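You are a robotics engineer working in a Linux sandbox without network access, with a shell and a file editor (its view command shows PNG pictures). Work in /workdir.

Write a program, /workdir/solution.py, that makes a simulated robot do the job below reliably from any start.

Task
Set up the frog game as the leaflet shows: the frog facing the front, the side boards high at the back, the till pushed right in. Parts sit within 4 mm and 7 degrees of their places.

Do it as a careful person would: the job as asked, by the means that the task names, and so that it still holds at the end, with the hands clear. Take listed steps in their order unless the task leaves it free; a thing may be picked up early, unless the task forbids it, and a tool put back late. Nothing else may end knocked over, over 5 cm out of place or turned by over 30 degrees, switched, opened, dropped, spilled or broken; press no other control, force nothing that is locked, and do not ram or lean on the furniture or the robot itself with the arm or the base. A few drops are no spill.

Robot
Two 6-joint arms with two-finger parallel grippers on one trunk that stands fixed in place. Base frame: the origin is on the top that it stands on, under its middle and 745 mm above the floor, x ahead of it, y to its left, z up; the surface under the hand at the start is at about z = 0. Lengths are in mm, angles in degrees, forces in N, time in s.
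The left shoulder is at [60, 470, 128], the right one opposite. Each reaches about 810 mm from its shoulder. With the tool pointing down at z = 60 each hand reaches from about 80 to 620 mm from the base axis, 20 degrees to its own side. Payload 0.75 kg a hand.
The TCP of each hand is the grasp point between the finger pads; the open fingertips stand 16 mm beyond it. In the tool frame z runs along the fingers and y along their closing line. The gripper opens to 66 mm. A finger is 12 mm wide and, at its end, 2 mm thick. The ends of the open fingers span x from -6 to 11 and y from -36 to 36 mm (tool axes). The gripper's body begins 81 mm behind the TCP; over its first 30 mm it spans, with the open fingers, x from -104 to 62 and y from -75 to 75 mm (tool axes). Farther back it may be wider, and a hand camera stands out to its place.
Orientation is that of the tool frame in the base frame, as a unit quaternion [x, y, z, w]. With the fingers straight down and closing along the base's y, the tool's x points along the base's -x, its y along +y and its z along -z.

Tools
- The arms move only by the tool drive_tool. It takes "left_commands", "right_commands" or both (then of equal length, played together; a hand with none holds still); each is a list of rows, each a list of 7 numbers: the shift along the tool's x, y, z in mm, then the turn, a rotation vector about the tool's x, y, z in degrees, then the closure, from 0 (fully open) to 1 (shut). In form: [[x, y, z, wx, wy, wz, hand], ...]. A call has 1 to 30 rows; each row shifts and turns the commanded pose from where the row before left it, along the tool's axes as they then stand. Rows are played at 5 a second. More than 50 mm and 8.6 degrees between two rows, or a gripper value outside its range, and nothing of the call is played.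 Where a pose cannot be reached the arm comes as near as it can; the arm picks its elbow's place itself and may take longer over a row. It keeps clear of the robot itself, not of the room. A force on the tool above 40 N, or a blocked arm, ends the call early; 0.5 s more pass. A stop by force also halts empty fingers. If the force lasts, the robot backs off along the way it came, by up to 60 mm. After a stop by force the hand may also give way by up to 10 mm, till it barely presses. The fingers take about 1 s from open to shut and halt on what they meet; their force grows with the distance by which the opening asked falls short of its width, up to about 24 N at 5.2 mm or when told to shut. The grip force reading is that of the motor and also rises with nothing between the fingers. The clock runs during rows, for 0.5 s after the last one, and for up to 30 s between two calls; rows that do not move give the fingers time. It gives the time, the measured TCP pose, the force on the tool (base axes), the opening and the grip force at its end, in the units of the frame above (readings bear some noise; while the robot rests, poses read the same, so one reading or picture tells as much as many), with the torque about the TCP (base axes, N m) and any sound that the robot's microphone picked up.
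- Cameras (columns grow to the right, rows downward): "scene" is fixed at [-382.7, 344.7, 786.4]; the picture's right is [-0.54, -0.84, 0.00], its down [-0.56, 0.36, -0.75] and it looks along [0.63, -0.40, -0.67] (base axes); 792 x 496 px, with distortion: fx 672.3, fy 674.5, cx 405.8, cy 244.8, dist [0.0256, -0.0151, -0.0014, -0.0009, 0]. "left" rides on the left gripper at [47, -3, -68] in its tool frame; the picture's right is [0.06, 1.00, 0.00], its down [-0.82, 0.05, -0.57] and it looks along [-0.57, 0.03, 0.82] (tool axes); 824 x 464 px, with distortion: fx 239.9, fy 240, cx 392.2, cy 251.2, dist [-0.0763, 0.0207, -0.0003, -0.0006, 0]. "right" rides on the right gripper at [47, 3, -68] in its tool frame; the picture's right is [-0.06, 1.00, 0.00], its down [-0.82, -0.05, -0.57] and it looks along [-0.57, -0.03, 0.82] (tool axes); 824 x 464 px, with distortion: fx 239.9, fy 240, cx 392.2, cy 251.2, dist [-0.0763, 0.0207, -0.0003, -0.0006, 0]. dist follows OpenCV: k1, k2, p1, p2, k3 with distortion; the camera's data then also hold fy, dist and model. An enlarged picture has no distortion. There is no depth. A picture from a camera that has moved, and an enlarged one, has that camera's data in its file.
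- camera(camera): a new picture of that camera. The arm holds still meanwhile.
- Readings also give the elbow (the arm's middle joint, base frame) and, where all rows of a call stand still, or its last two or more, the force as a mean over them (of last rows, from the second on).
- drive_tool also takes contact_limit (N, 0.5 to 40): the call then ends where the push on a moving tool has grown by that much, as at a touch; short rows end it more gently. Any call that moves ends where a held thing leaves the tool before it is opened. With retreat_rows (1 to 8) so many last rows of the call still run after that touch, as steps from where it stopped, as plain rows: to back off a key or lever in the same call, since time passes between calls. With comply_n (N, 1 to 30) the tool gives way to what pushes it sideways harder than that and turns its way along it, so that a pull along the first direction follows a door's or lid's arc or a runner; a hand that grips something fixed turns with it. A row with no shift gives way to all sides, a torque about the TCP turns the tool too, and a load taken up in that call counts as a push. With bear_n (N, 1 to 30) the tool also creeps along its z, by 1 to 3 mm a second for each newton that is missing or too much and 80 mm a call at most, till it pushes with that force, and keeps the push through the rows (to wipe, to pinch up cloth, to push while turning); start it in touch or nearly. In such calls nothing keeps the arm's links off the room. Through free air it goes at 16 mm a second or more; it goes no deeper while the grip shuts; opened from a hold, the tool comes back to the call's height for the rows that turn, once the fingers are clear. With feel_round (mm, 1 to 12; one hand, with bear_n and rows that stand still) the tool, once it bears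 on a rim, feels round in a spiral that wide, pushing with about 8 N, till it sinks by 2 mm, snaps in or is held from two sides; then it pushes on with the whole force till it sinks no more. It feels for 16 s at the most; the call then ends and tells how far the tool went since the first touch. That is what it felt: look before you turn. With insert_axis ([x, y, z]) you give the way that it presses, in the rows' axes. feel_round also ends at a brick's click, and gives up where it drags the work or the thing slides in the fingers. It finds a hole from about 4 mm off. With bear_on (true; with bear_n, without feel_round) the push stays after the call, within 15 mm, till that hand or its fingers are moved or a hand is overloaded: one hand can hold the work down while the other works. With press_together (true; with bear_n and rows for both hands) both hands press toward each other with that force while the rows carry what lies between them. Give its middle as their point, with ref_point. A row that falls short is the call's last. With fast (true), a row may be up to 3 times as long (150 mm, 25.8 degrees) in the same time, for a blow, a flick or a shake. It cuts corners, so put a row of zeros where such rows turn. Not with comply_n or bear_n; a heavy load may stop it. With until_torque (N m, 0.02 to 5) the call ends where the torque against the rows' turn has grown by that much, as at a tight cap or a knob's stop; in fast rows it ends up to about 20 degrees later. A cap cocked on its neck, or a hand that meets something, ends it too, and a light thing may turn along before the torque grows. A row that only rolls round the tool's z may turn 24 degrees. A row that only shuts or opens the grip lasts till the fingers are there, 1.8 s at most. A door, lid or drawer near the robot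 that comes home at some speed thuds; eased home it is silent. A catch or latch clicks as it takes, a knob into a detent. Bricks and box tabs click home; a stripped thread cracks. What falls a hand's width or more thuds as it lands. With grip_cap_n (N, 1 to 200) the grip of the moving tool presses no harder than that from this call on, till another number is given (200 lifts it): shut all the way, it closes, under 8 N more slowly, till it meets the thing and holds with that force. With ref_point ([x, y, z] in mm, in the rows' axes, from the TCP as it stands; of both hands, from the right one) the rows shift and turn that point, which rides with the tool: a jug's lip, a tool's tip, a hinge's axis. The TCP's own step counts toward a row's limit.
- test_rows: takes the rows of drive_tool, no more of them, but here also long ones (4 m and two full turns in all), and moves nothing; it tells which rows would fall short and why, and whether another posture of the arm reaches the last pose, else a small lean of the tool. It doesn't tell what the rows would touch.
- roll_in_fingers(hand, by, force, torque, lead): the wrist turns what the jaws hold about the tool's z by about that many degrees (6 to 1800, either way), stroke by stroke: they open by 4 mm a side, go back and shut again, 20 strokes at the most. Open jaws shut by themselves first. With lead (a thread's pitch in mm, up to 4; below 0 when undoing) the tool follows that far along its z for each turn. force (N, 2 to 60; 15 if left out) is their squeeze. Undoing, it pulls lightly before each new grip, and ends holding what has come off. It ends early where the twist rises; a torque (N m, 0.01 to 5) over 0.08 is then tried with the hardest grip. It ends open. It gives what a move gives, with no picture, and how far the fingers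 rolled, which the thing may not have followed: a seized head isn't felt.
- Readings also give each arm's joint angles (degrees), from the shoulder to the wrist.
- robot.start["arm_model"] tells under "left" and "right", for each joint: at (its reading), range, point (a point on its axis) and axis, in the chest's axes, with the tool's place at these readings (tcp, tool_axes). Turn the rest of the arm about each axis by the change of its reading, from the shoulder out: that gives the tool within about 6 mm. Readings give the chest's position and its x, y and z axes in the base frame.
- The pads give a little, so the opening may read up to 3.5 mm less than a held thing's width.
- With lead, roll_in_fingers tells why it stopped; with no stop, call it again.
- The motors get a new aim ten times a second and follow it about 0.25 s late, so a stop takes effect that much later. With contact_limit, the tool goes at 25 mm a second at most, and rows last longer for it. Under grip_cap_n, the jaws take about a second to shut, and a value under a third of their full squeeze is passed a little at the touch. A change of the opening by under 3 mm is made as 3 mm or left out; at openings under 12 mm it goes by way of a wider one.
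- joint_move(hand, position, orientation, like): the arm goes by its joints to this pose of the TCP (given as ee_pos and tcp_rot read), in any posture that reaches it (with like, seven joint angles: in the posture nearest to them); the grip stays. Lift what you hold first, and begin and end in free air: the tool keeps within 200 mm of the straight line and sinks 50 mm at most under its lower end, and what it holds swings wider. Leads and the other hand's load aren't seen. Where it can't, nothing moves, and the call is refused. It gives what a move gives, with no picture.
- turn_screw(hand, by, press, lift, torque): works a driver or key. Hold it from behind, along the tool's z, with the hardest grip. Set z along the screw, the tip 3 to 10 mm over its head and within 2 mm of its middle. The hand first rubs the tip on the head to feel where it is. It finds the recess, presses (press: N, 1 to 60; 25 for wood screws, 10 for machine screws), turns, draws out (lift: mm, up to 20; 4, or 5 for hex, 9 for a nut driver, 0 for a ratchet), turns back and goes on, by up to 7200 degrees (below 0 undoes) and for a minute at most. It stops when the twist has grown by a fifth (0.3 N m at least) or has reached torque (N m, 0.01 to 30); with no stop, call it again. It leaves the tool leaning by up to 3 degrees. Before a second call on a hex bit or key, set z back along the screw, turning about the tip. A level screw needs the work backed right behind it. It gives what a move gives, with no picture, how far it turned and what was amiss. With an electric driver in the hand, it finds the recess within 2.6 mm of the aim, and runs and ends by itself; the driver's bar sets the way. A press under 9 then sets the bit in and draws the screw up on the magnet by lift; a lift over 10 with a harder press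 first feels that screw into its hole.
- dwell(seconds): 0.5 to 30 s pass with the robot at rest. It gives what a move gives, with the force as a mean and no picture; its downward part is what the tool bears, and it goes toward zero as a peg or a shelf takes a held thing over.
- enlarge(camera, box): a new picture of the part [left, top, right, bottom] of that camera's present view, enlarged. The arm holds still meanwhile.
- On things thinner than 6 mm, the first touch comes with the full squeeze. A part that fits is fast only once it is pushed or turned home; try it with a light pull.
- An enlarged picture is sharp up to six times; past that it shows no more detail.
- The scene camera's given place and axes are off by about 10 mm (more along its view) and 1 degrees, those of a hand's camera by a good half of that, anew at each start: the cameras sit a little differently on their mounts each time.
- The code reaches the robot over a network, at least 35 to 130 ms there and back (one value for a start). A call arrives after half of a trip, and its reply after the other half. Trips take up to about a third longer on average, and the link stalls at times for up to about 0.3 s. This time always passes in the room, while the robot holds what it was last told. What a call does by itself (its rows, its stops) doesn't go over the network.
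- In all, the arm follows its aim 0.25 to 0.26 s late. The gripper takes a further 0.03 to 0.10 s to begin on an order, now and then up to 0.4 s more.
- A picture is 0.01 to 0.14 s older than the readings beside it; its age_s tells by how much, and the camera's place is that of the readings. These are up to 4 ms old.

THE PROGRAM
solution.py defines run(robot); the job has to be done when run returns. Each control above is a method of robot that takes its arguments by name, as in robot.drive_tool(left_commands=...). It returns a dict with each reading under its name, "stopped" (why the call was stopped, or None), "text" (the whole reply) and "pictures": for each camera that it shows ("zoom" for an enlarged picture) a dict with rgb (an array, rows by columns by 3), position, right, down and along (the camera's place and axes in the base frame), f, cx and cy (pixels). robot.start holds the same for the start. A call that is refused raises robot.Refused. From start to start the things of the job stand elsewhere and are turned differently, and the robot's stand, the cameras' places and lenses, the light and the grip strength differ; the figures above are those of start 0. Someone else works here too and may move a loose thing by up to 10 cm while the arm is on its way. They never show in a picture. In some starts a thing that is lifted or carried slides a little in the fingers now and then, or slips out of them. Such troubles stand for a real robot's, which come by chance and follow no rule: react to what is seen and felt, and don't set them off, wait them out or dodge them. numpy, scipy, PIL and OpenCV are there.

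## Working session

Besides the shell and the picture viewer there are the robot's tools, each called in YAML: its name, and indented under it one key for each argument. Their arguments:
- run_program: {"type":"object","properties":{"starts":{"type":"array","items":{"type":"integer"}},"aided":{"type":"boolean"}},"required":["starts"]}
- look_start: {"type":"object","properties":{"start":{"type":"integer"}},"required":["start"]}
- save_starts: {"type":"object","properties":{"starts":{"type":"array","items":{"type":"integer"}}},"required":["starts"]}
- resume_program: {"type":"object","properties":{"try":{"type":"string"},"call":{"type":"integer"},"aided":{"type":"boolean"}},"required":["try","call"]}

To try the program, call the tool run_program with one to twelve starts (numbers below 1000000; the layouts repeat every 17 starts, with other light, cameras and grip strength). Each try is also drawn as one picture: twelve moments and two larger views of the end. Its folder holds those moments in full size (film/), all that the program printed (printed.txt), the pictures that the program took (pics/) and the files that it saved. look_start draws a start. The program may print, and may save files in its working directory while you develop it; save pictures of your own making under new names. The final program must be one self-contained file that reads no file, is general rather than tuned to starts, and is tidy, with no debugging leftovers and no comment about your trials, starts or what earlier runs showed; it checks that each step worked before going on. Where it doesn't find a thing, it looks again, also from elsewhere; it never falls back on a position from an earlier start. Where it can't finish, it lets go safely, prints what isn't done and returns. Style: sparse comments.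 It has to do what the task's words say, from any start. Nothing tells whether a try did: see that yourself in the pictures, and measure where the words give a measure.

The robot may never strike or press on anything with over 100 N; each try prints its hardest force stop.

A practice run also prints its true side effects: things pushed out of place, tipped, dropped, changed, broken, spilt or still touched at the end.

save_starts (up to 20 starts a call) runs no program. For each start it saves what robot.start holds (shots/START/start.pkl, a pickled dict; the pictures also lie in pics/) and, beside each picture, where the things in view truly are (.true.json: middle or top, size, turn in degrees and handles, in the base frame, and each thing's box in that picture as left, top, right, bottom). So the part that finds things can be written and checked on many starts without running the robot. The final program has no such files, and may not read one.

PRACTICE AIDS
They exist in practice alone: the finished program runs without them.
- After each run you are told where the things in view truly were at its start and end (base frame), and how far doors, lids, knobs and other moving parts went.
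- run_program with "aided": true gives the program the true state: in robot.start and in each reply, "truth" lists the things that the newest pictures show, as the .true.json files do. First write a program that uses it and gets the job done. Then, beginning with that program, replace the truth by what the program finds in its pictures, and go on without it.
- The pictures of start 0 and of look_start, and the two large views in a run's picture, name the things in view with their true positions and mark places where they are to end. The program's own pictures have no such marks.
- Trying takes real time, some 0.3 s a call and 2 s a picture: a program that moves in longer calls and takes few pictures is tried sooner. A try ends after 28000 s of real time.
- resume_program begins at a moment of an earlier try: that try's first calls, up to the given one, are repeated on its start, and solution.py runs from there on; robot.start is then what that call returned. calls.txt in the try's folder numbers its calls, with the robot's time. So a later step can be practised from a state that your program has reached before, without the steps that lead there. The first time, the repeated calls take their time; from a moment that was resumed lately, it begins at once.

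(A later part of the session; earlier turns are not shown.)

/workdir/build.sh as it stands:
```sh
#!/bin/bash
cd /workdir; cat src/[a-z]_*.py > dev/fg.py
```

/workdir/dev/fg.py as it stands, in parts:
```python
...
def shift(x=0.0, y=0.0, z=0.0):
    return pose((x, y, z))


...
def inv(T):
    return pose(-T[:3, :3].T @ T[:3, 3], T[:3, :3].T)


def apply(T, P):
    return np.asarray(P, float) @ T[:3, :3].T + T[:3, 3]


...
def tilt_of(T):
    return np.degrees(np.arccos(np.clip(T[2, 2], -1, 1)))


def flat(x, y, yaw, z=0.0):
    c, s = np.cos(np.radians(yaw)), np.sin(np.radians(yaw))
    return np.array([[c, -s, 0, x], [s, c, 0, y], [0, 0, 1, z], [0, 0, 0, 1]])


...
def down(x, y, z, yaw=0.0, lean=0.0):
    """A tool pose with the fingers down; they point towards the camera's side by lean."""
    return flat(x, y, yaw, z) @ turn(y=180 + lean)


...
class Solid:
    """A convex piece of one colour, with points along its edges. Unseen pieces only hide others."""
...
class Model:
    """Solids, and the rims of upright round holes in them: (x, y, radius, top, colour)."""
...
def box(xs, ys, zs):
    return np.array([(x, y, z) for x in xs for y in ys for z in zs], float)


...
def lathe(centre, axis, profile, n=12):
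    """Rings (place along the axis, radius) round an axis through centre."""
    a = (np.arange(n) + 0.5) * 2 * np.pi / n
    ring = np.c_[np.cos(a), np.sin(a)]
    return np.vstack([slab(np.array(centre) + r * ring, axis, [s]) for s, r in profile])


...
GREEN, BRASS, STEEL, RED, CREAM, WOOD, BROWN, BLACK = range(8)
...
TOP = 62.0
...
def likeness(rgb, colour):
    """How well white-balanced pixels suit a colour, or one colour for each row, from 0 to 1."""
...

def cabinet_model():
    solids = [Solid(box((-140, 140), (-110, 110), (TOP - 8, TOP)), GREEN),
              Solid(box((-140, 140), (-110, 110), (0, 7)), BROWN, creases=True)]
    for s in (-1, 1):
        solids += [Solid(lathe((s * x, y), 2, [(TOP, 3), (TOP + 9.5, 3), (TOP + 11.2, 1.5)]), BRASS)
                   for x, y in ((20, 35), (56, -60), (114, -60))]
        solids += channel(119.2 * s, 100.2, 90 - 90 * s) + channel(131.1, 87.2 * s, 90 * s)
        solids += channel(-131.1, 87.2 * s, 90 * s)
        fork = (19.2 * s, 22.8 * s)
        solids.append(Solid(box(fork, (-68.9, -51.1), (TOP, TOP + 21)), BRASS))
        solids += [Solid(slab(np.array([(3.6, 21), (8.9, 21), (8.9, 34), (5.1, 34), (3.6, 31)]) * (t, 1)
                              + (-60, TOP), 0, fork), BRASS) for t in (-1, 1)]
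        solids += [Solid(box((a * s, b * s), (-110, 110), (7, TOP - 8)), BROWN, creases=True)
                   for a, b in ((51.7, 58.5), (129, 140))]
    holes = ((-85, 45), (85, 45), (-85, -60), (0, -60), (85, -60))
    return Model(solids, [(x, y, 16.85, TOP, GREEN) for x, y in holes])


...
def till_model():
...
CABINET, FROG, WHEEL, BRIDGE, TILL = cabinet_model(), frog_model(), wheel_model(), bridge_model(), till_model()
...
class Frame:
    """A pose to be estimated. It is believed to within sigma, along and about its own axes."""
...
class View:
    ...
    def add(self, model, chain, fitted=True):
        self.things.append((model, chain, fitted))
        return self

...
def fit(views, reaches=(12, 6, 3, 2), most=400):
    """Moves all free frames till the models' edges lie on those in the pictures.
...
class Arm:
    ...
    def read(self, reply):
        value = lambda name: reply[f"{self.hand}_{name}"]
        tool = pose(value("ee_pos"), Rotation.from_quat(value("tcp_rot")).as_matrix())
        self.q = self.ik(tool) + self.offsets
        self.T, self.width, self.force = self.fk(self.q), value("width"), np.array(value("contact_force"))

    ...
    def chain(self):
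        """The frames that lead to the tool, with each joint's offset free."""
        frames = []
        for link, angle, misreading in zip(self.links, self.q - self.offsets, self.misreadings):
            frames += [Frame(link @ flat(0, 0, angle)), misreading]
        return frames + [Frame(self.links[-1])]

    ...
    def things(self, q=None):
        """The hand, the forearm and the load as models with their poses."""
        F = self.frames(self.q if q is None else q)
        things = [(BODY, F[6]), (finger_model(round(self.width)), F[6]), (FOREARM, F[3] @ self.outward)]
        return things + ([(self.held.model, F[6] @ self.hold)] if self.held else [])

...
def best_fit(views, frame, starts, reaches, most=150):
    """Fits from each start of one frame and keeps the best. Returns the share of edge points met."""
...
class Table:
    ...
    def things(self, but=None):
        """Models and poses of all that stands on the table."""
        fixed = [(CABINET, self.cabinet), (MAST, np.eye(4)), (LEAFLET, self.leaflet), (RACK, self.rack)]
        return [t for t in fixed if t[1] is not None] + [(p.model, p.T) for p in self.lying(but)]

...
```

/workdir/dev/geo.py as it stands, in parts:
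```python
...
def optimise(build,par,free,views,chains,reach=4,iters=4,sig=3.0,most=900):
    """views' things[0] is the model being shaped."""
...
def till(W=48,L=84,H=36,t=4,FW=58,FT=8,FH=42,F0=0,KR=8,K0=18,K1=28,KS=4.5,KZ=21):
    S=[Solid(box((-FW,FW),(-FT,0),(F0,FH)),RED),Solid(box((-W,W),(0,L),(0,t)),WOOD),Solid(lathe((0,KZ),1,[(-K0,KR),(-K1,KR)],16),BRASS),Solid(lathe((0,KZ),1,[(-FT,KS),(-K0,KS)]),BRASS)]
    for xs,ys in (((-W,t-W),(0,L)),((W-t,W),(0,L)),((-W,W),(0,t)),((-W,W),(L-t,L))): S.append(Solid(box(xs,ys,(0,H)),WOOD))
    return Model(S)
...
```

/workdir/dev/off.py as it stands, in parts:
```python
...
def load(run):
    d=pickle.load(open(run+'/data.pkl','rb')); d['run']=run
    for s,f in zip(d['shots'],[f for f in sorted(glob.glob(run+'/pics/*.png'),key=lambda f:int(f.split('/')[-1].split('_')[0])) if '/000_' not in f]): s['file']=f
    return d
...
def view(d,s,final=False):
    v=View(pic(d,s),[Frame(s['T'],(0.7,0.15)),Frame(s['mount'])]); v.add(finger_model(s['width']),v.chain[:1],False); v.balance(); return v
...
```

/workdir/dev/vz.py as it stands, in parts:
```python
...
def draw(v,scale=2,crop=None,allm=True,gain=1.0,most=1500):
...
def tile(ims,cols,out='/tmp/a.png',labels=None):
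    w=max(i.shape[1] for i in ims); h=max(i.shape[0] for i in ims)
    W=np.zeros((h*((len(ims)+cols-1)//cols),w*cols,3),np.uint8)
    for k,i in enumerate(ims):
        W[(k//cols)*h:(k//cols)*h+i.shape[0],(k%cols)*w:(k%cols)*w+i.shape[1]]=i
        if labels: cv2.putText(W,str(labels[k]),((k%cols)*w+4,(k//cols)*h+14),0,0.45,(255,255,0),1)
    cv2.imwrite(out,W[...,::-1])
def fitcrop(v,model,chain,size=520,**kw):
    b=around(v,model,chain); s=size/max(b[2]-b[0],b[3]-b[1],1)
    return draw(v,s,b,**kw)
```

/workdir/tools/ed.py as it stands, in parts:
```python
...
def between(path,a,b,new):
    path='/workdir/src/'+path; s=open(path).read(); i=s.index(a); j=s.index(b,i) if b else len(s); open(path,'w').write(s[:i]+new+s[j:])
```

View /tmp/a.png

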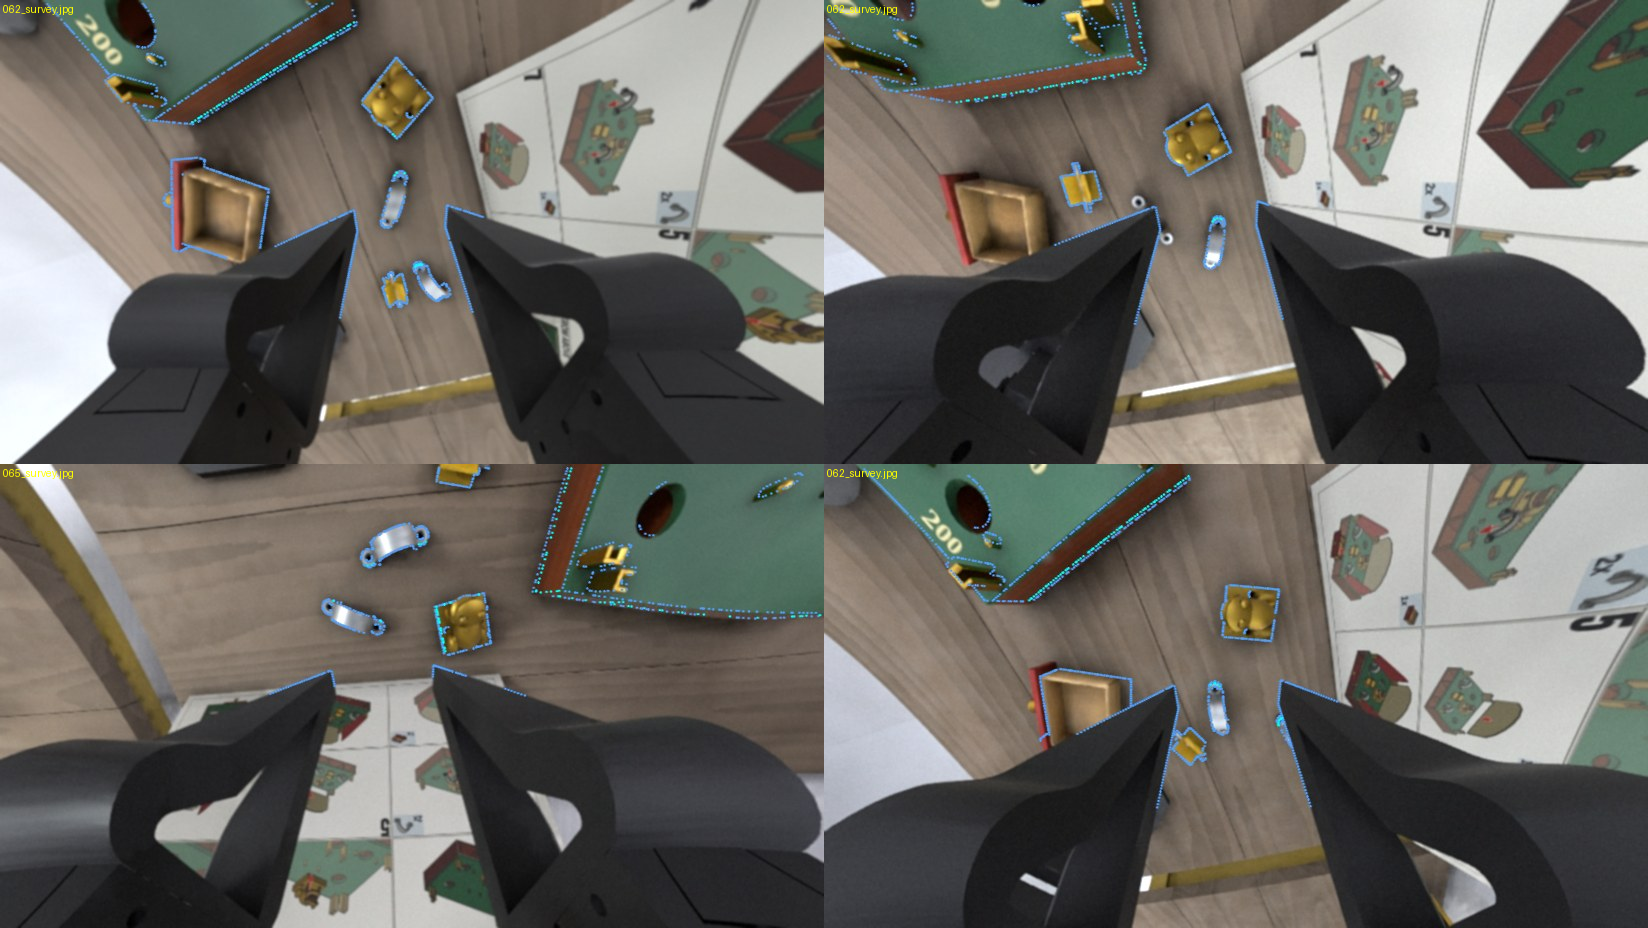

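```bash
cd /workdir/dev; cat > t.py <<'E'
from off import *
ims=[]
for s,n in ((306,62),(360,62),(396,62),(306,469),(360,565),(396,467)):
    d=load(f'/workdir/runs/022_start{s}')
    sh=[x for x in d['shots'] if x['n']==n][0]
    v=view(d,sh)
    a=np.clip(v.rgb,0,255).astype(np.uint8)
    m=np.dstack([likeness(v.rgb,RED),likeness(v.rgb,WOOD),likeness(v.rgb,BRASS)])*255
    ims+= [cv2.resize(x[:330,100:700],None,fx=0.7,fy=0.7) for x in (a,m.astype(np.uint8))]
tile(ims,4)
E
python t.py
```

```text
(no output)
```

View /tmp/a.png

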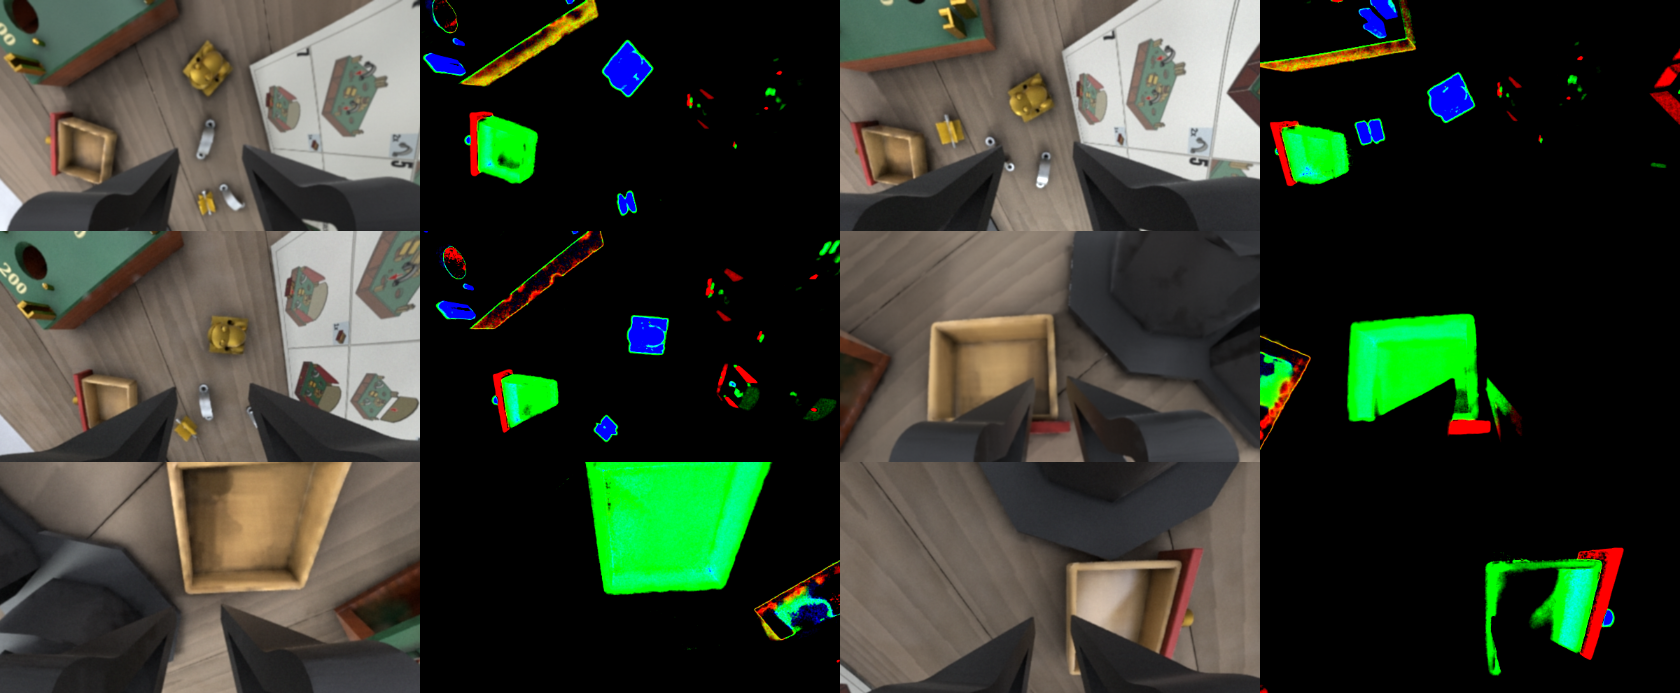

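```bash
cd /workdir/dev; cat geo.py | head -40; cat > t.py <<'E'
from off import *
import re
for s in (306,324,342,378,414,432):
    d=load(f'/workdir/runs/022_start{s}')
    L=open(d['run']+'/log.txt').read()
    print(s,re.findall(r'refit till ([\d.]+).*\n.*\[ (\d+) refit',L), re.findall(r'plan till.*',L), re.findall(r'grasp off.*',L)[-1])
E
python t.py
```

```text
from vz import *
from scipy.spatial import cKDTree
def zooms(s): return sorted(glob.glob(f'/workdir/runs/005_start{s}/pics/*zoom.png'))
def truth(s): return eval(open(f'/workdir/runs/005_start{s}/printed.txt').readline())
def scene_gain(s):
    return None
def optimise(build,par,free,views,chains,reach=4,iters=4,sig=3.0,most=900):
    """views' things[0] is the model being shaped."""
    par=dict(par)
    for it in range(iters):
        M=build(**par)
        for v in views: v.things[0]=(M,)+v.things[0][1:]
        for v in views: fit([v],(reach,reach*0.7))
        Ms=[]
        for k in free:
            m=build(**{**par,k:par[k]+0.1}); Ms.append((m,cKDTree(np.c_[m.edges[:,:3],np.abs(m.edges[:,3:6]),(m.edges[:,6:9]+m.edges[:,9:12])])))
        t0=cKDTree(M.edges[:,:3])
        H=np.eye(len(free))/sig**2; g=np.zeros(len(free)); ms=[]
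        for v in views:
            chain=v.things[0][1]
            P,n,tg,w=v.match(M,chain,reach,most)
            if len(P)<10: continue
            T=v.relative(chain); Q=apply(T,P); uv=v.project(Q); miss=((tg-uv)*n).sum(1)
            grad=np.stack([((v.project(Q+d)-uv)*n).sum(1) for d in np.eye(3)*0.01],1)*100@T[:3,:3]
            E=M.edges[t0.query(P)[1]]; key=np.c_[E[:,:3],np.abs(E[:,3:6]),E[:,6:9]+E[:,9:12]]
            Jp=[]
            for m,tr in Ms:
                e=m.edges[tr.query(key)[1]]; d=e[:,:3]-P; d-=(d*e[:,3:6]).sum(1)[:,None]*e[:,3:6]
                d[norm(d)>0.4]=0
                Jp.append((d*grad).sum(1)/0.1)
            Jp=np.array(Jp).T; Jx=np.c_[grad,np.radians(np.cross(P,grad))]
            w=w/(1+(miss/(0.4*reach))**2)**2
            f=chain[-1]; sg=f.sigma if f.sigma is not None else np.full(6,100.)
            A=Jx.T@(Jx*w[:,None])+np.diag(sg**-2.); B=Jp.T@(Jx*w[:,None]); gx=Jx.T@(w*miss)+(to_vec(inv(f.T)@f.prior)/sg**2 if f.sigma is not None else 0)
            H+=Jp.T@(Jp*w[:,None])-B@np.linalg.solve(A,B.T); g+=Jp.T@(w*miss)-B@np.linalg.solve(A,gx); ms.append(np.mean((np.abs(miss)<1.2)&(w>0.1)))
        st=np.linalg.solve(H,g); sd=np.sqrt(np.diag(np.linalg.inv(H)))
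        for k,s in zip(free,st): par[k]+=float(np.clip(s*1.3,-2,2))
    print(' '.join(f'{k}={par[k]:.2f}({s:.2f})' for k,s in zip(free,sd)),'met',np.round(ms,2))
    M=build(**par)
    for v in views: v.things[0]=(M,)+v.things[0][1:]; fit([v],(reach,2))
306 [('0.71', '466'), ('0.73', '469'), ('0.75', '494'), ('0.72', '497'), ('0.71', '522'), ('0.68', '525')] ['plan till 21.83 [-31.3   31.3   85.99] 4', 'plan till 21.83 [-31.3   31.3   85.99] 4', 'plan till 21.83 [-31.3   31.3   85.99] 4'] grasp off [-0.01  0.15  0.46  0.17 -0.05 -0.28] width 4.9
324 [('0.63', '490'), ('0.82', '494')] ['plan till 22.88 [0. 0. 0.] 12'] grasp off [ 0.96 -2.21  0.69  0.09  0.03 -0.04] width 7.1
342 [('0.7', '573'), ('0.76', '577')] ['plan till 35.03 [ -15.69   -0.   -179.32] 12'] grasp off [ 0.56  1.29  0.68 -0.18  0.4  -0.12] width 7.3
378 [('0.77', '466'), ('0.6', '469'), ('0.77', '521'), ('0.79', '524')] ['plan till 0.08 [  -0.   -0. -180.] 12', 'plan till 28.04 [ -15.69   -0.   -179.32] 12'] grasp off [ 1.43  0.29  0.91  0.07 -0.29 -0.11] width 7.3
414 [('0.79', '467'), ('0.79', '470'), ('0.79', '524'), ('0.74', '527')] ['plan till 0.14 [  -0.   -0. -180.] 12', 'plan till 22.66 [0. 0. 0.] 12'] grasp off [ 0.94 -0.68  0.42  0.09  0.36  0.42] width 7.1
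432 [('0.73', '624'), ('0.8', '627')] ['plan till 34.33 [ -15.69   -0.   -179.32] 12'] grasp off [ 0.53 -2.13  0.44  0.11 -0.02 -0.09] width 7.0
```

```bash
cd /workdir/dev; cat > t.py <<'E'
from off import *
from geo import optimise
def build(w=48,l=84,h=37,pw=58,pt=8,p0=2,p1=42,t=4,kr=9,kz=21.5,k0=18,k1=28):
    walls = (((-w, -w+t), (0, l)), ((w-t, w), (0, l)), ((-w, w), (l-t, l)))
    return Model([Solid(box(xs, ys, (0, h)), WOOD) for xs, ys in walls] + [
        Solid(box((-w, w), (0, l), (0, 4)), WOOD),
        Solid(box((-pw, pw), (-pt, 0), (p0, p1)), RED),
        Solid(lathe((0, kz), 1, [(-pt, 4.5), (-k0, 4.5)]), BRASS),
        Solid(lathe((0, kz), 1, [(-k0, kr), (-k1, kr)], 16), BRASS)])
views=[]
for s,ns in ((306,(466,469,494,522)),(324,(490,494)),(342,(573,577)),(378,(466,469,521,524)),(414,(467,470,524)),(432,(624,627)),(396,(467,)),(360,(565,))):
    d=load(f'/workdir/runs/022_start{s}')
    for n in ns:
        sh=[x for x in d['shots'] if x['n']==n][0]
        tr=[x['truth'] for x in d['shots'] if x['n']<=n and x['truth'] and any('till' in t['name'] for t in x['truth'])][-1]
        t=[t for t in tr if 'till' in t['name']][0]
        v=view(d,sh); v.chain[0].sigma=None
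        f=Frame(flat(*t['centre'][:2],t['yaw'])@shift(0,-28,0),(30,30,1,0.4,0.4,20))
        v.add(TILL,[f]); 
        best_fit([v],f,[shift(x,y)@f.T for x in (-8,0,8) for y in (-8,0,8)],(20,12,8,4,3))
        v.things=v.things[::-1]; views.append(v)
par=dict(w=49,l=84,h=37,pw=58,pt=8,p0=2,p1=42,t=4,kr=9,kz=21.5,k0=18,k1=28)
optimise(build,par,['w','l','h','pw','pt','p0','p1','kr','kz','k1'],views,None,reach=5,iters=6)
tile([fitcrop(v,*v.things[0][:2],size=400) for v in views[::2]+views[-2:-1]][:12],4)
E
python t.py
```

```text
w=48.70(0.11) l=82.39(0.18) h=37.97(0.20) pw=56.30(0.15) pt=7.86(0.03) p0=-2.25(0.82) p1=44.23(0.23) kr=8.48(0.06) kz=23.45(0.24) k1=26.67(0.09) met [0.99 0.93 0.98 0.97 0.71 0.88 0.84 0.85 0.94 0.73 0.93 0.92 0.86 0.87 0.88 0.81 0.79 0.85 0.98]
```

View /tmp/a.png

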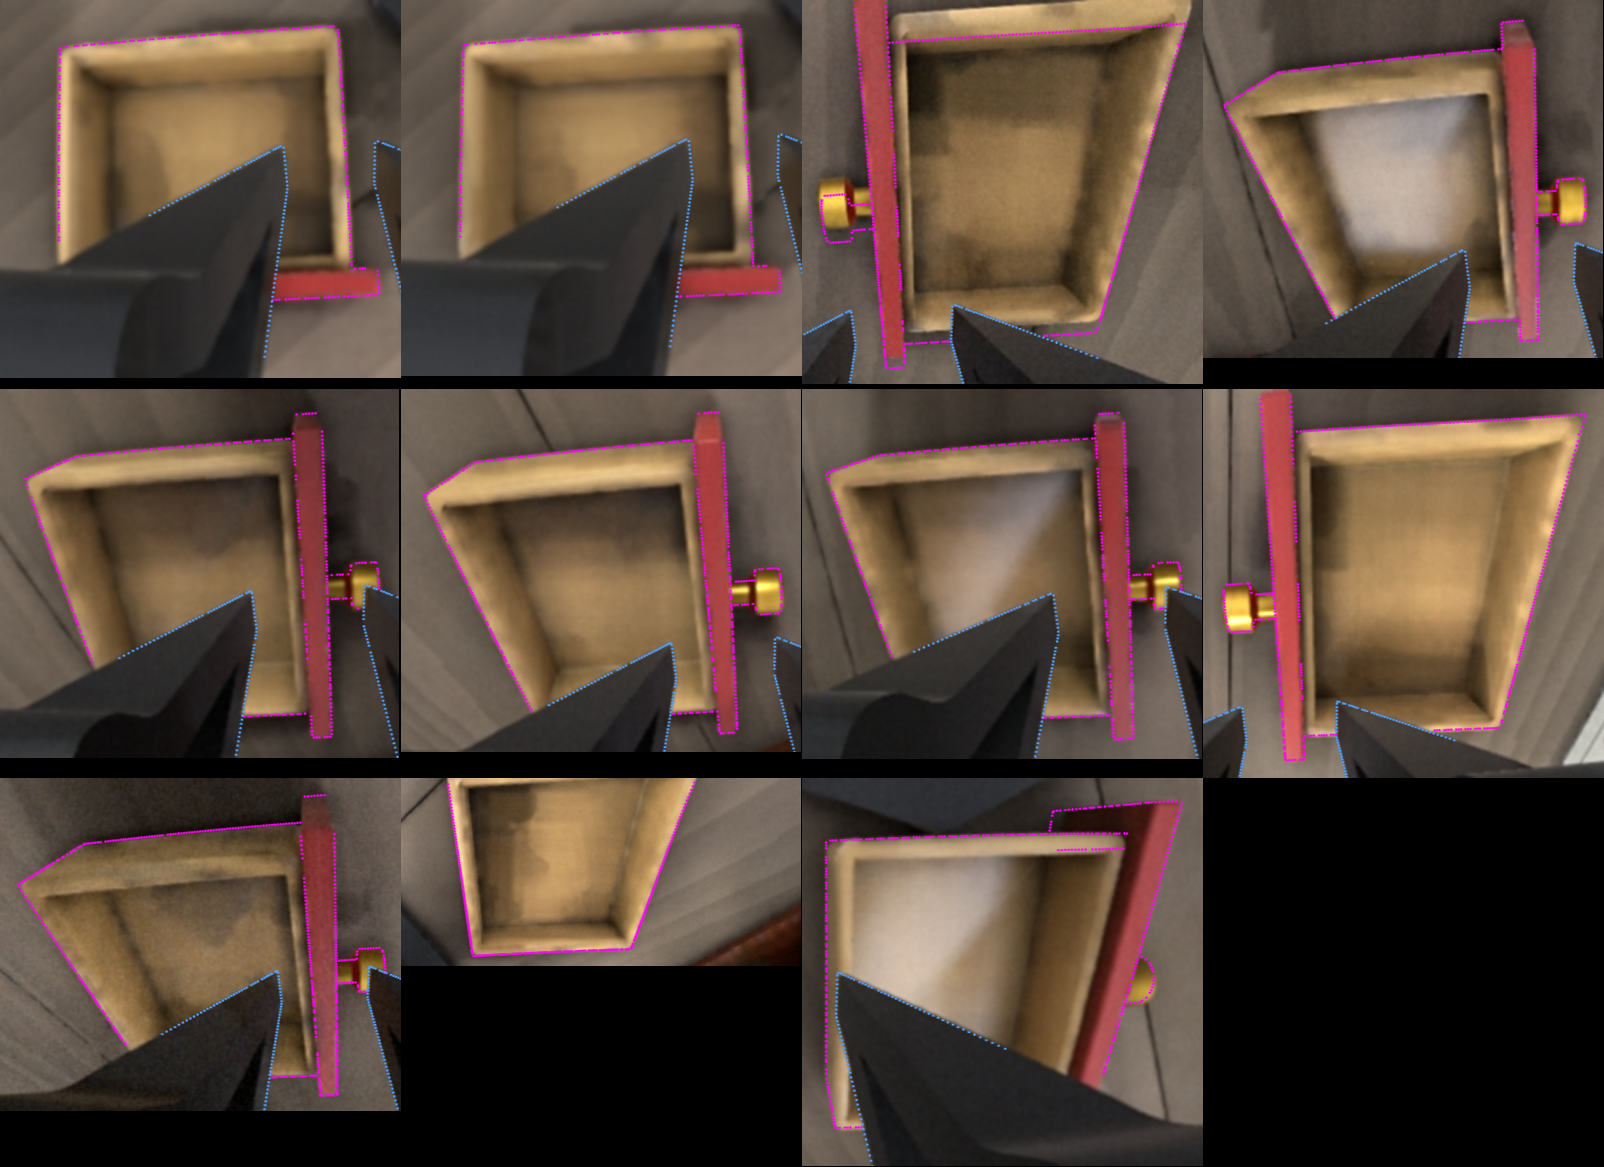

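```bash
cd /workdir/dev; sed -i "s/optimise(build,par,\['w','l','h','pw','pt','p0','p1','kr','kz','k1'\]/optimise(build,par,['w','l','h','pt','kr','kz','k1']/; /^tile/d" t.py; python t.py; cd ..; cat > /tmp/e.py <<'E'
from ed import *
between('c_models.py','def till_model','def obstacle','''def till_model():
    walls = (((-50, -46), (0, 85)), ((46, 50), (0, 85)), ((-50, 50), (0, 3)), ((-50, 50), (81, 85)))
    return Model([Solid(box(xs, ys, (0, 36)), WOOD) for xs, ys in walls] + [
        Solid(box((-50, 50), (0, 85), (0, 4)), WOOD),
        Solid(box((-58, 58), (-8, 0), (0, 42)), RED),
        Solid(lathe((0, 21), 1, [(-8, 4.5), (-18, 4.5)]), BRASS),
        Solid(lathe((0, 21), 1, [(-18, 9), (-27.5, 9)], 16), BRASS)])


''')
E
cat tools/ed.py; PYTHONPATH=tools python /tmp/e.py; ./build.sh; grep -n -A10 "def till_model" dev/fg.py
```

```text
w=49.61(0.05) l=83.70(0.11) h=36.55(0.14) pt=8.04(0.03) kr=8.62(0.05) kz=21.72(0.15) k1=27.06(0.08) met [0.99 0.9  0.96 0.95 0.72 0.89 0.83 0.83 0.93 0.71 0.93 0.94 0.85 0.86 0.88 0.78 0.85 0.89 0.98]
def sub(path,old,new,count=1):
    path='/workdir/src/'+path; s=open(path).read(); assert old in s,(path,old); open(path,'w').write(s.replace(old,new,count))
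def between(path,a,b,new):
    path='/workdir/src/'+path; s=open(path).read(); i=s.index(a); j=s.index(b,i) if b else len(s); open(path,'w').write(s[:i]+new+s[j:])
276:def till_model():
277-    walls = (((-50, -46), (0, 85)), ((46, 50), (0, 85)), ((-50, 50), (0, 3)), ((-50, 50), (81, 85)))
278-    return Model([Solid(box(xs, ys, (0, 36)), WOOD) for xs, ys in walls] + [
279-        Solid(box((-50, 50), (0, 85), (0, 4)), WOOD),
280-        Solid(box((-58, 58), (-8, 0), (0, 42)), RED),
281-        Solid(lathe((0, 21), 1, [(-8, 4.5), (-18, 4.5)]), BRASS),
282-        Solid(lathe((0, 21), 1, [(-18, 9), (-27.5, 9)], 16), BRASS)])
283-
284-
285-def obstacle(*pieces):
286-    return Model([Solid(p, BLACK, seen=False) for p in pieces])
```

```bash
cd /workdir; sed -i 's/(((-50, -46), (0, 85)), ((46, 50), (0, 85)), ((-50, 50), (0, 3)), ((-50, 50), (81, 85)))/(((-50, -46), (0, 84)), ((46, 50), (0, 84)), ((-50, 50), (0, 3)), ((-50, 50), (80, 84)))/; s/box((-50, 50), (0, 85), (0, 4))/box((-50, 50), (0, 84), (0, 4))/' src/c_models.py; ./build.sh; cd runs;  awk '/===== till/{c++} c>=1' 022_start342/log.txt | grep -E "step|lined|\[ .*sight" | cut -c1-150 | tr '\n' ' ' | sed 's/   \[ //g; s/ sight \] t [0-9.]*//g' | cut -c1-1500; cd ../dev; cat > t.py <<'E'
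from off import *
ims=[]
for s,n in ((342,603),(342,605),(324,513),(324,515)):
    d=load(f'/workdir/runs/022_start{s}')
    sh=[x for x in d['shots'] if x['n']==n][0]
    ims.append(cv2.imread(glob.glob(d['run']+f'/v/{n}_*')[0])[...,::-1])
tile(ims,2)
E
python t.py
```

```text
546 548 555 557 560 562 567 569 584 586 589 591 lined up [ 0.72 -0.81 -1.49  0.72 -1.57 -1.53] 597 599 lined up [-10.12   0.7    1.71 -10.15  -1.69   1.58] 603 605 lined up [10.4  -0.13 -0.62 10.4   0.52 -0.24] 608 610 step [  3.99 -13.25  -9.07   3.77 -14.34  -2.76] [ -9.6 -11.    1.7] 615 617 lined up [-3.81 -2.06  2.19 -3.9  -0.51 -1.83] 620 622 lined up [-0.23  0.42 -0.2  -0.23  0.71 -0.31] 625 627 step [-1.47  0.1  -0.36 -1.5   1.1  -2.38] [-1.1 -7.7 -0.6] 630 632 step [0.33 0.25 1.32 0.29 1.95 3.51] [-1.3 -4.8 -0.7] 642 644 
```

View /tmp/a.png

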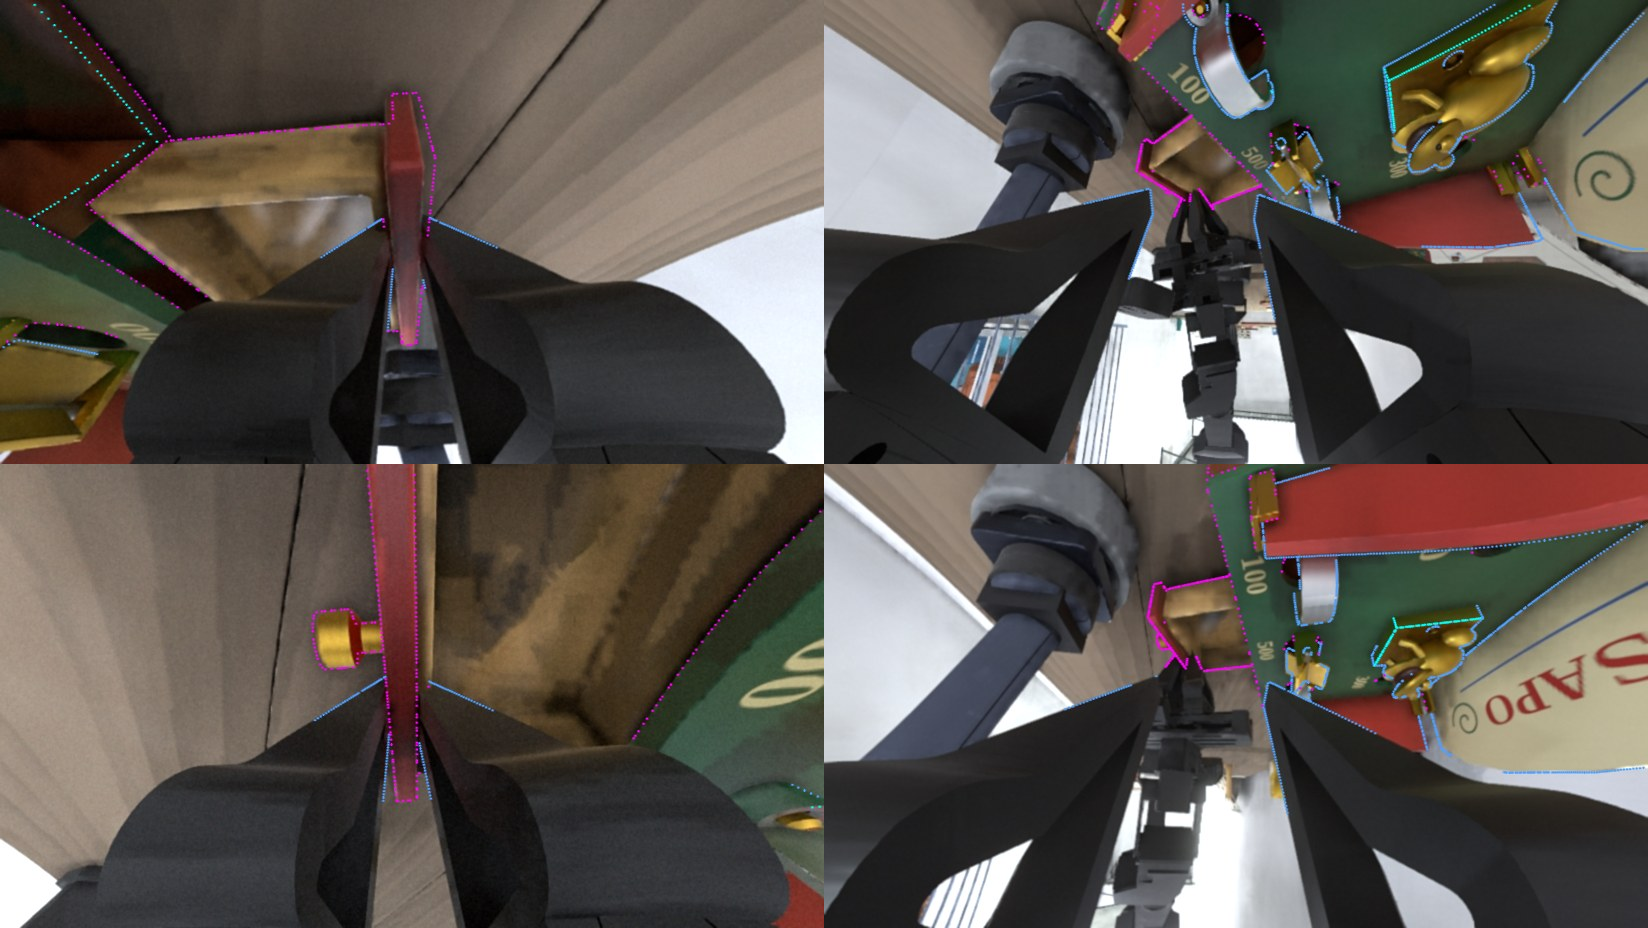

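```bash
cd /workdir/runs;  awk '/===== till/{c++} c>=1' 022_start342/log.txt | grep -E "^sight" | cut -c1-150 | tail -11; cd ../dev; cat > t.py <<'E'
from off import *
from geo import optimise
import inspect
src=inspect.getsource(cabinet_model).replace('def cabinet_model():','def build(fl=7,tp=8,bi=51.7,bo=58.5):').replace('(0, 7)','(0, fl)').replace('(7, TOP - 8)','(fl, TOP - tp)').replace('(TOP - 8, TOP)','(TOP - tp, TOP)').replace('51.7, 58.5)','bi, bo)')
exec(src)
views=[]
for s in (306,324,342,378,414,432):
    d=load(f'/workdir/runs/022_start{s}')
    for sh in d['shots'][:14]:
        t=[t for t in sh['truth'] if 'cabinet' in t['name']][0]
        C=flat(*t['centre'][:2],t['yaw'])
        eye=apply(inv(C),(sh['T']@sh['mount'])[:3,3])
        if eye[1]<-125: print(s,sh['n'],eye)
E
python t.py; ls ../runs/003* | head -20
```

```text
sight [(0.68, 152), (0.75, 8)] cab [-0.1  -0.04  0.08  0.15] slip 
sight [(0.61, 127), (0.59, 199), (0.82, 34)] cab [ 1.9  -0.32 -1.    0.12] slip [-0.61 -0.14  0.09  0.35  5.66  0.36]
sight [(0.62, 138), (0.57, 193), (0.83, 29)] cab [-0.58  1.37  1.51  0.24] slip [-0.12 -0.04  0.11 -0.03  0.12  0.16]
sight [(0.49, 133), (0.5, 196), (0.78, 32)] cab [ 8.61  0.3  -1.52  0.92] slip [-0.66 -0.1   0.14 -0.08 -0.09  0.55]
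sight [(0.61, 140), (0.52, 193), (0.76, 34)] cab [-10.09   0.32   0.03  -0.3 ] slip [-0.12 -0.17 -0.   -0.05  0.31  0.05]
sight [(0.62, 123), (0.45, 216), (0.82, 34)] cab [ 1.29 -0.94  1.31 -0.53] slip [ 2.33  0.04 -1.77 -0.1   3.27  0.94]
sight [(0.55, 130), (0.52, 208), (0.72, 32)] cab [-0.02  0.68  0.06 -0.01] slip [-1.76  0.04  0.38 -0.41 -2.68 -0.73]
sight [(0.57, 140), (0.53, 217), (0.87, 30)] cab [ 0.33 -0.08 -0.07 -0.08] slip [-0.08 -0.19  0.1  -0.08 -0.   -0.11]
sight [(0.54, 147), (0.67, 184), (0.76, 34)] cab [-0.12 -0.74 -1.13 -0.01] slip [ 0.34 -0.68  1.83 -0.89 -1.43 -0.33]
sight [(0.65, 103), (0.74, 141), (0.89, 35)] cab [-0.8  -0.76  0.49 -0.34] slip [-0.3  -0.5  -1.13  0.3   1.11 -0.73]
sight [(0.73, 150), (0.71, 68), (0.98, 91)] cab [ 0.47 -1.1  -1.04  0.05] slip [ 0.81  0.09  2.28 -0.55  0.89  0.11]
calls.txt
film
film.png
pics
printed.txt
solution.py
```

```bash
cd /workdir/dev; cat > t.py <<'E'
from off import *
ims=[]
for s,n in ((342,584),(342,589),(378,531),(414,534),(432,634),(324,501)):
    d=load(f'/workdir/runs/022_start{s}')
    sh=min([x for x in d['shots'] if x['hand']=='right' and x['n']>=n],key=lambda x:x['n'])
    v=view(d,sh); a=(255*np.clip(v.rgb/140,0,1)**0.7).astype(np.uint8)
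    ims.append(cv2.resize(a[:300,:420] if s!=324 and s!=414 else a[:300,404:],None,fx=1.35,fy=1.35,interpolation=cv2.INTER_CUBIC))
tile(ims,3)
E
python t.py
```

```text
(no output)
```

View /tmp/a.png

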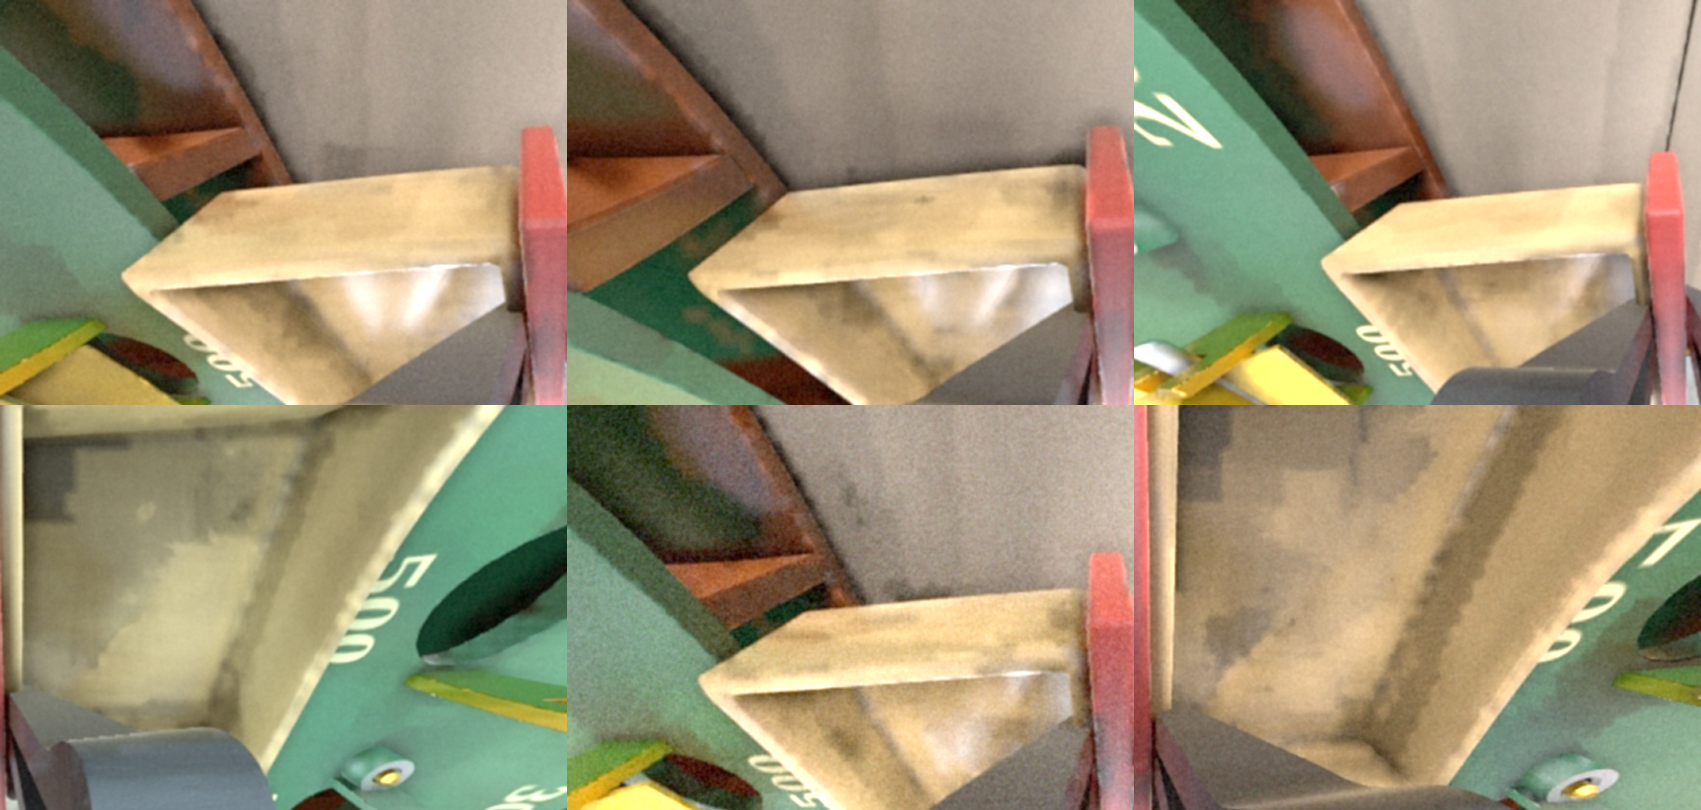

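```bash
cd /workdir/dev; cat > t.py <<'E'
from off import *
from geo import optimise
import inspect
src=inspect.getsource(cabinet_model).replace('def cabinet_model():','def build(fl=10,tp=8,bi=51.7,bo=59.5,fy=110,wy=110):').replace('(-110, 110), (0, 7)','(-fy,110),(0, fl)').replace('(-110, 110), (7, TOP - 8)','(-wy,110),(fl, TOP - tp)').replace('(TOP - 8, TOP)), GREEN','(TOP - tp, TOP)), GREEN,creases=True').replace('51.7, 58.5)','bi, bo)')
exec(src)
views=[]; M=build()
for s,n0,n1 in ((342,584,626),(378,531,545),(432,634,660)):
    d=load(f'/workdir/runs/022_start{s}')
    for sh in [x for x in d['shots'] if x['hand']=='right' and n0<=x['n']<=n1][:4]:
        v=view(d,sh); v.chain[0].sigma=None
        c=Frame(d['C'],(5,5,1,0.3,0.3,2)); v.add(M,[c])
        G=down(20,-4,30,180,-20)@shift(-3,0,-4-1.4)
        best=None
        for lean in (20,-20):
            G=down(20,-4,30,0,lean)@shift(-3,0,-4-1.4) if np.dot(sh['T'][:3,0],d['C'][:3,0])<0 else down(20,-4,30,180,lean)@shift(-3,0,-4-1.4)
            T=sh['T']@inv(G)
            if best is None or tilt_of(T)<tilt_of(best): best=T
        t=Frame(best,(3,3)); v.add(TILL,[t]); fit([v],(16,10,6,4,3))
        v.things=[v.things[1],v.things[0],v.things[2][:2]+(False,)]; views.append(v)
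optimise(build,dict(fl=10,tp=8,bi=51.7,bo=59.5,fy=110,wy=110),['fl','tp','bi','bo','fy','wy'],views,None,reach=5,iters=5)
for v in views: v.rgb=255*np.clip(v.rgb/140,0,1)**0.7
tile([draw(v,1.35,(0,0,420,300)) for v in views[::2]],3)
E
python t.py
```

```text
fl=7.98(0.06) tp=7.81(0.03) bi=52.32(0.19) bo=59.84(0.09) fy=108.54(0.17) wy=112.11(0.13) met [0.7  0.72 0.73 0.54 0.68 0.7  0.67 0.63 0.62 0.63 0.64]
```

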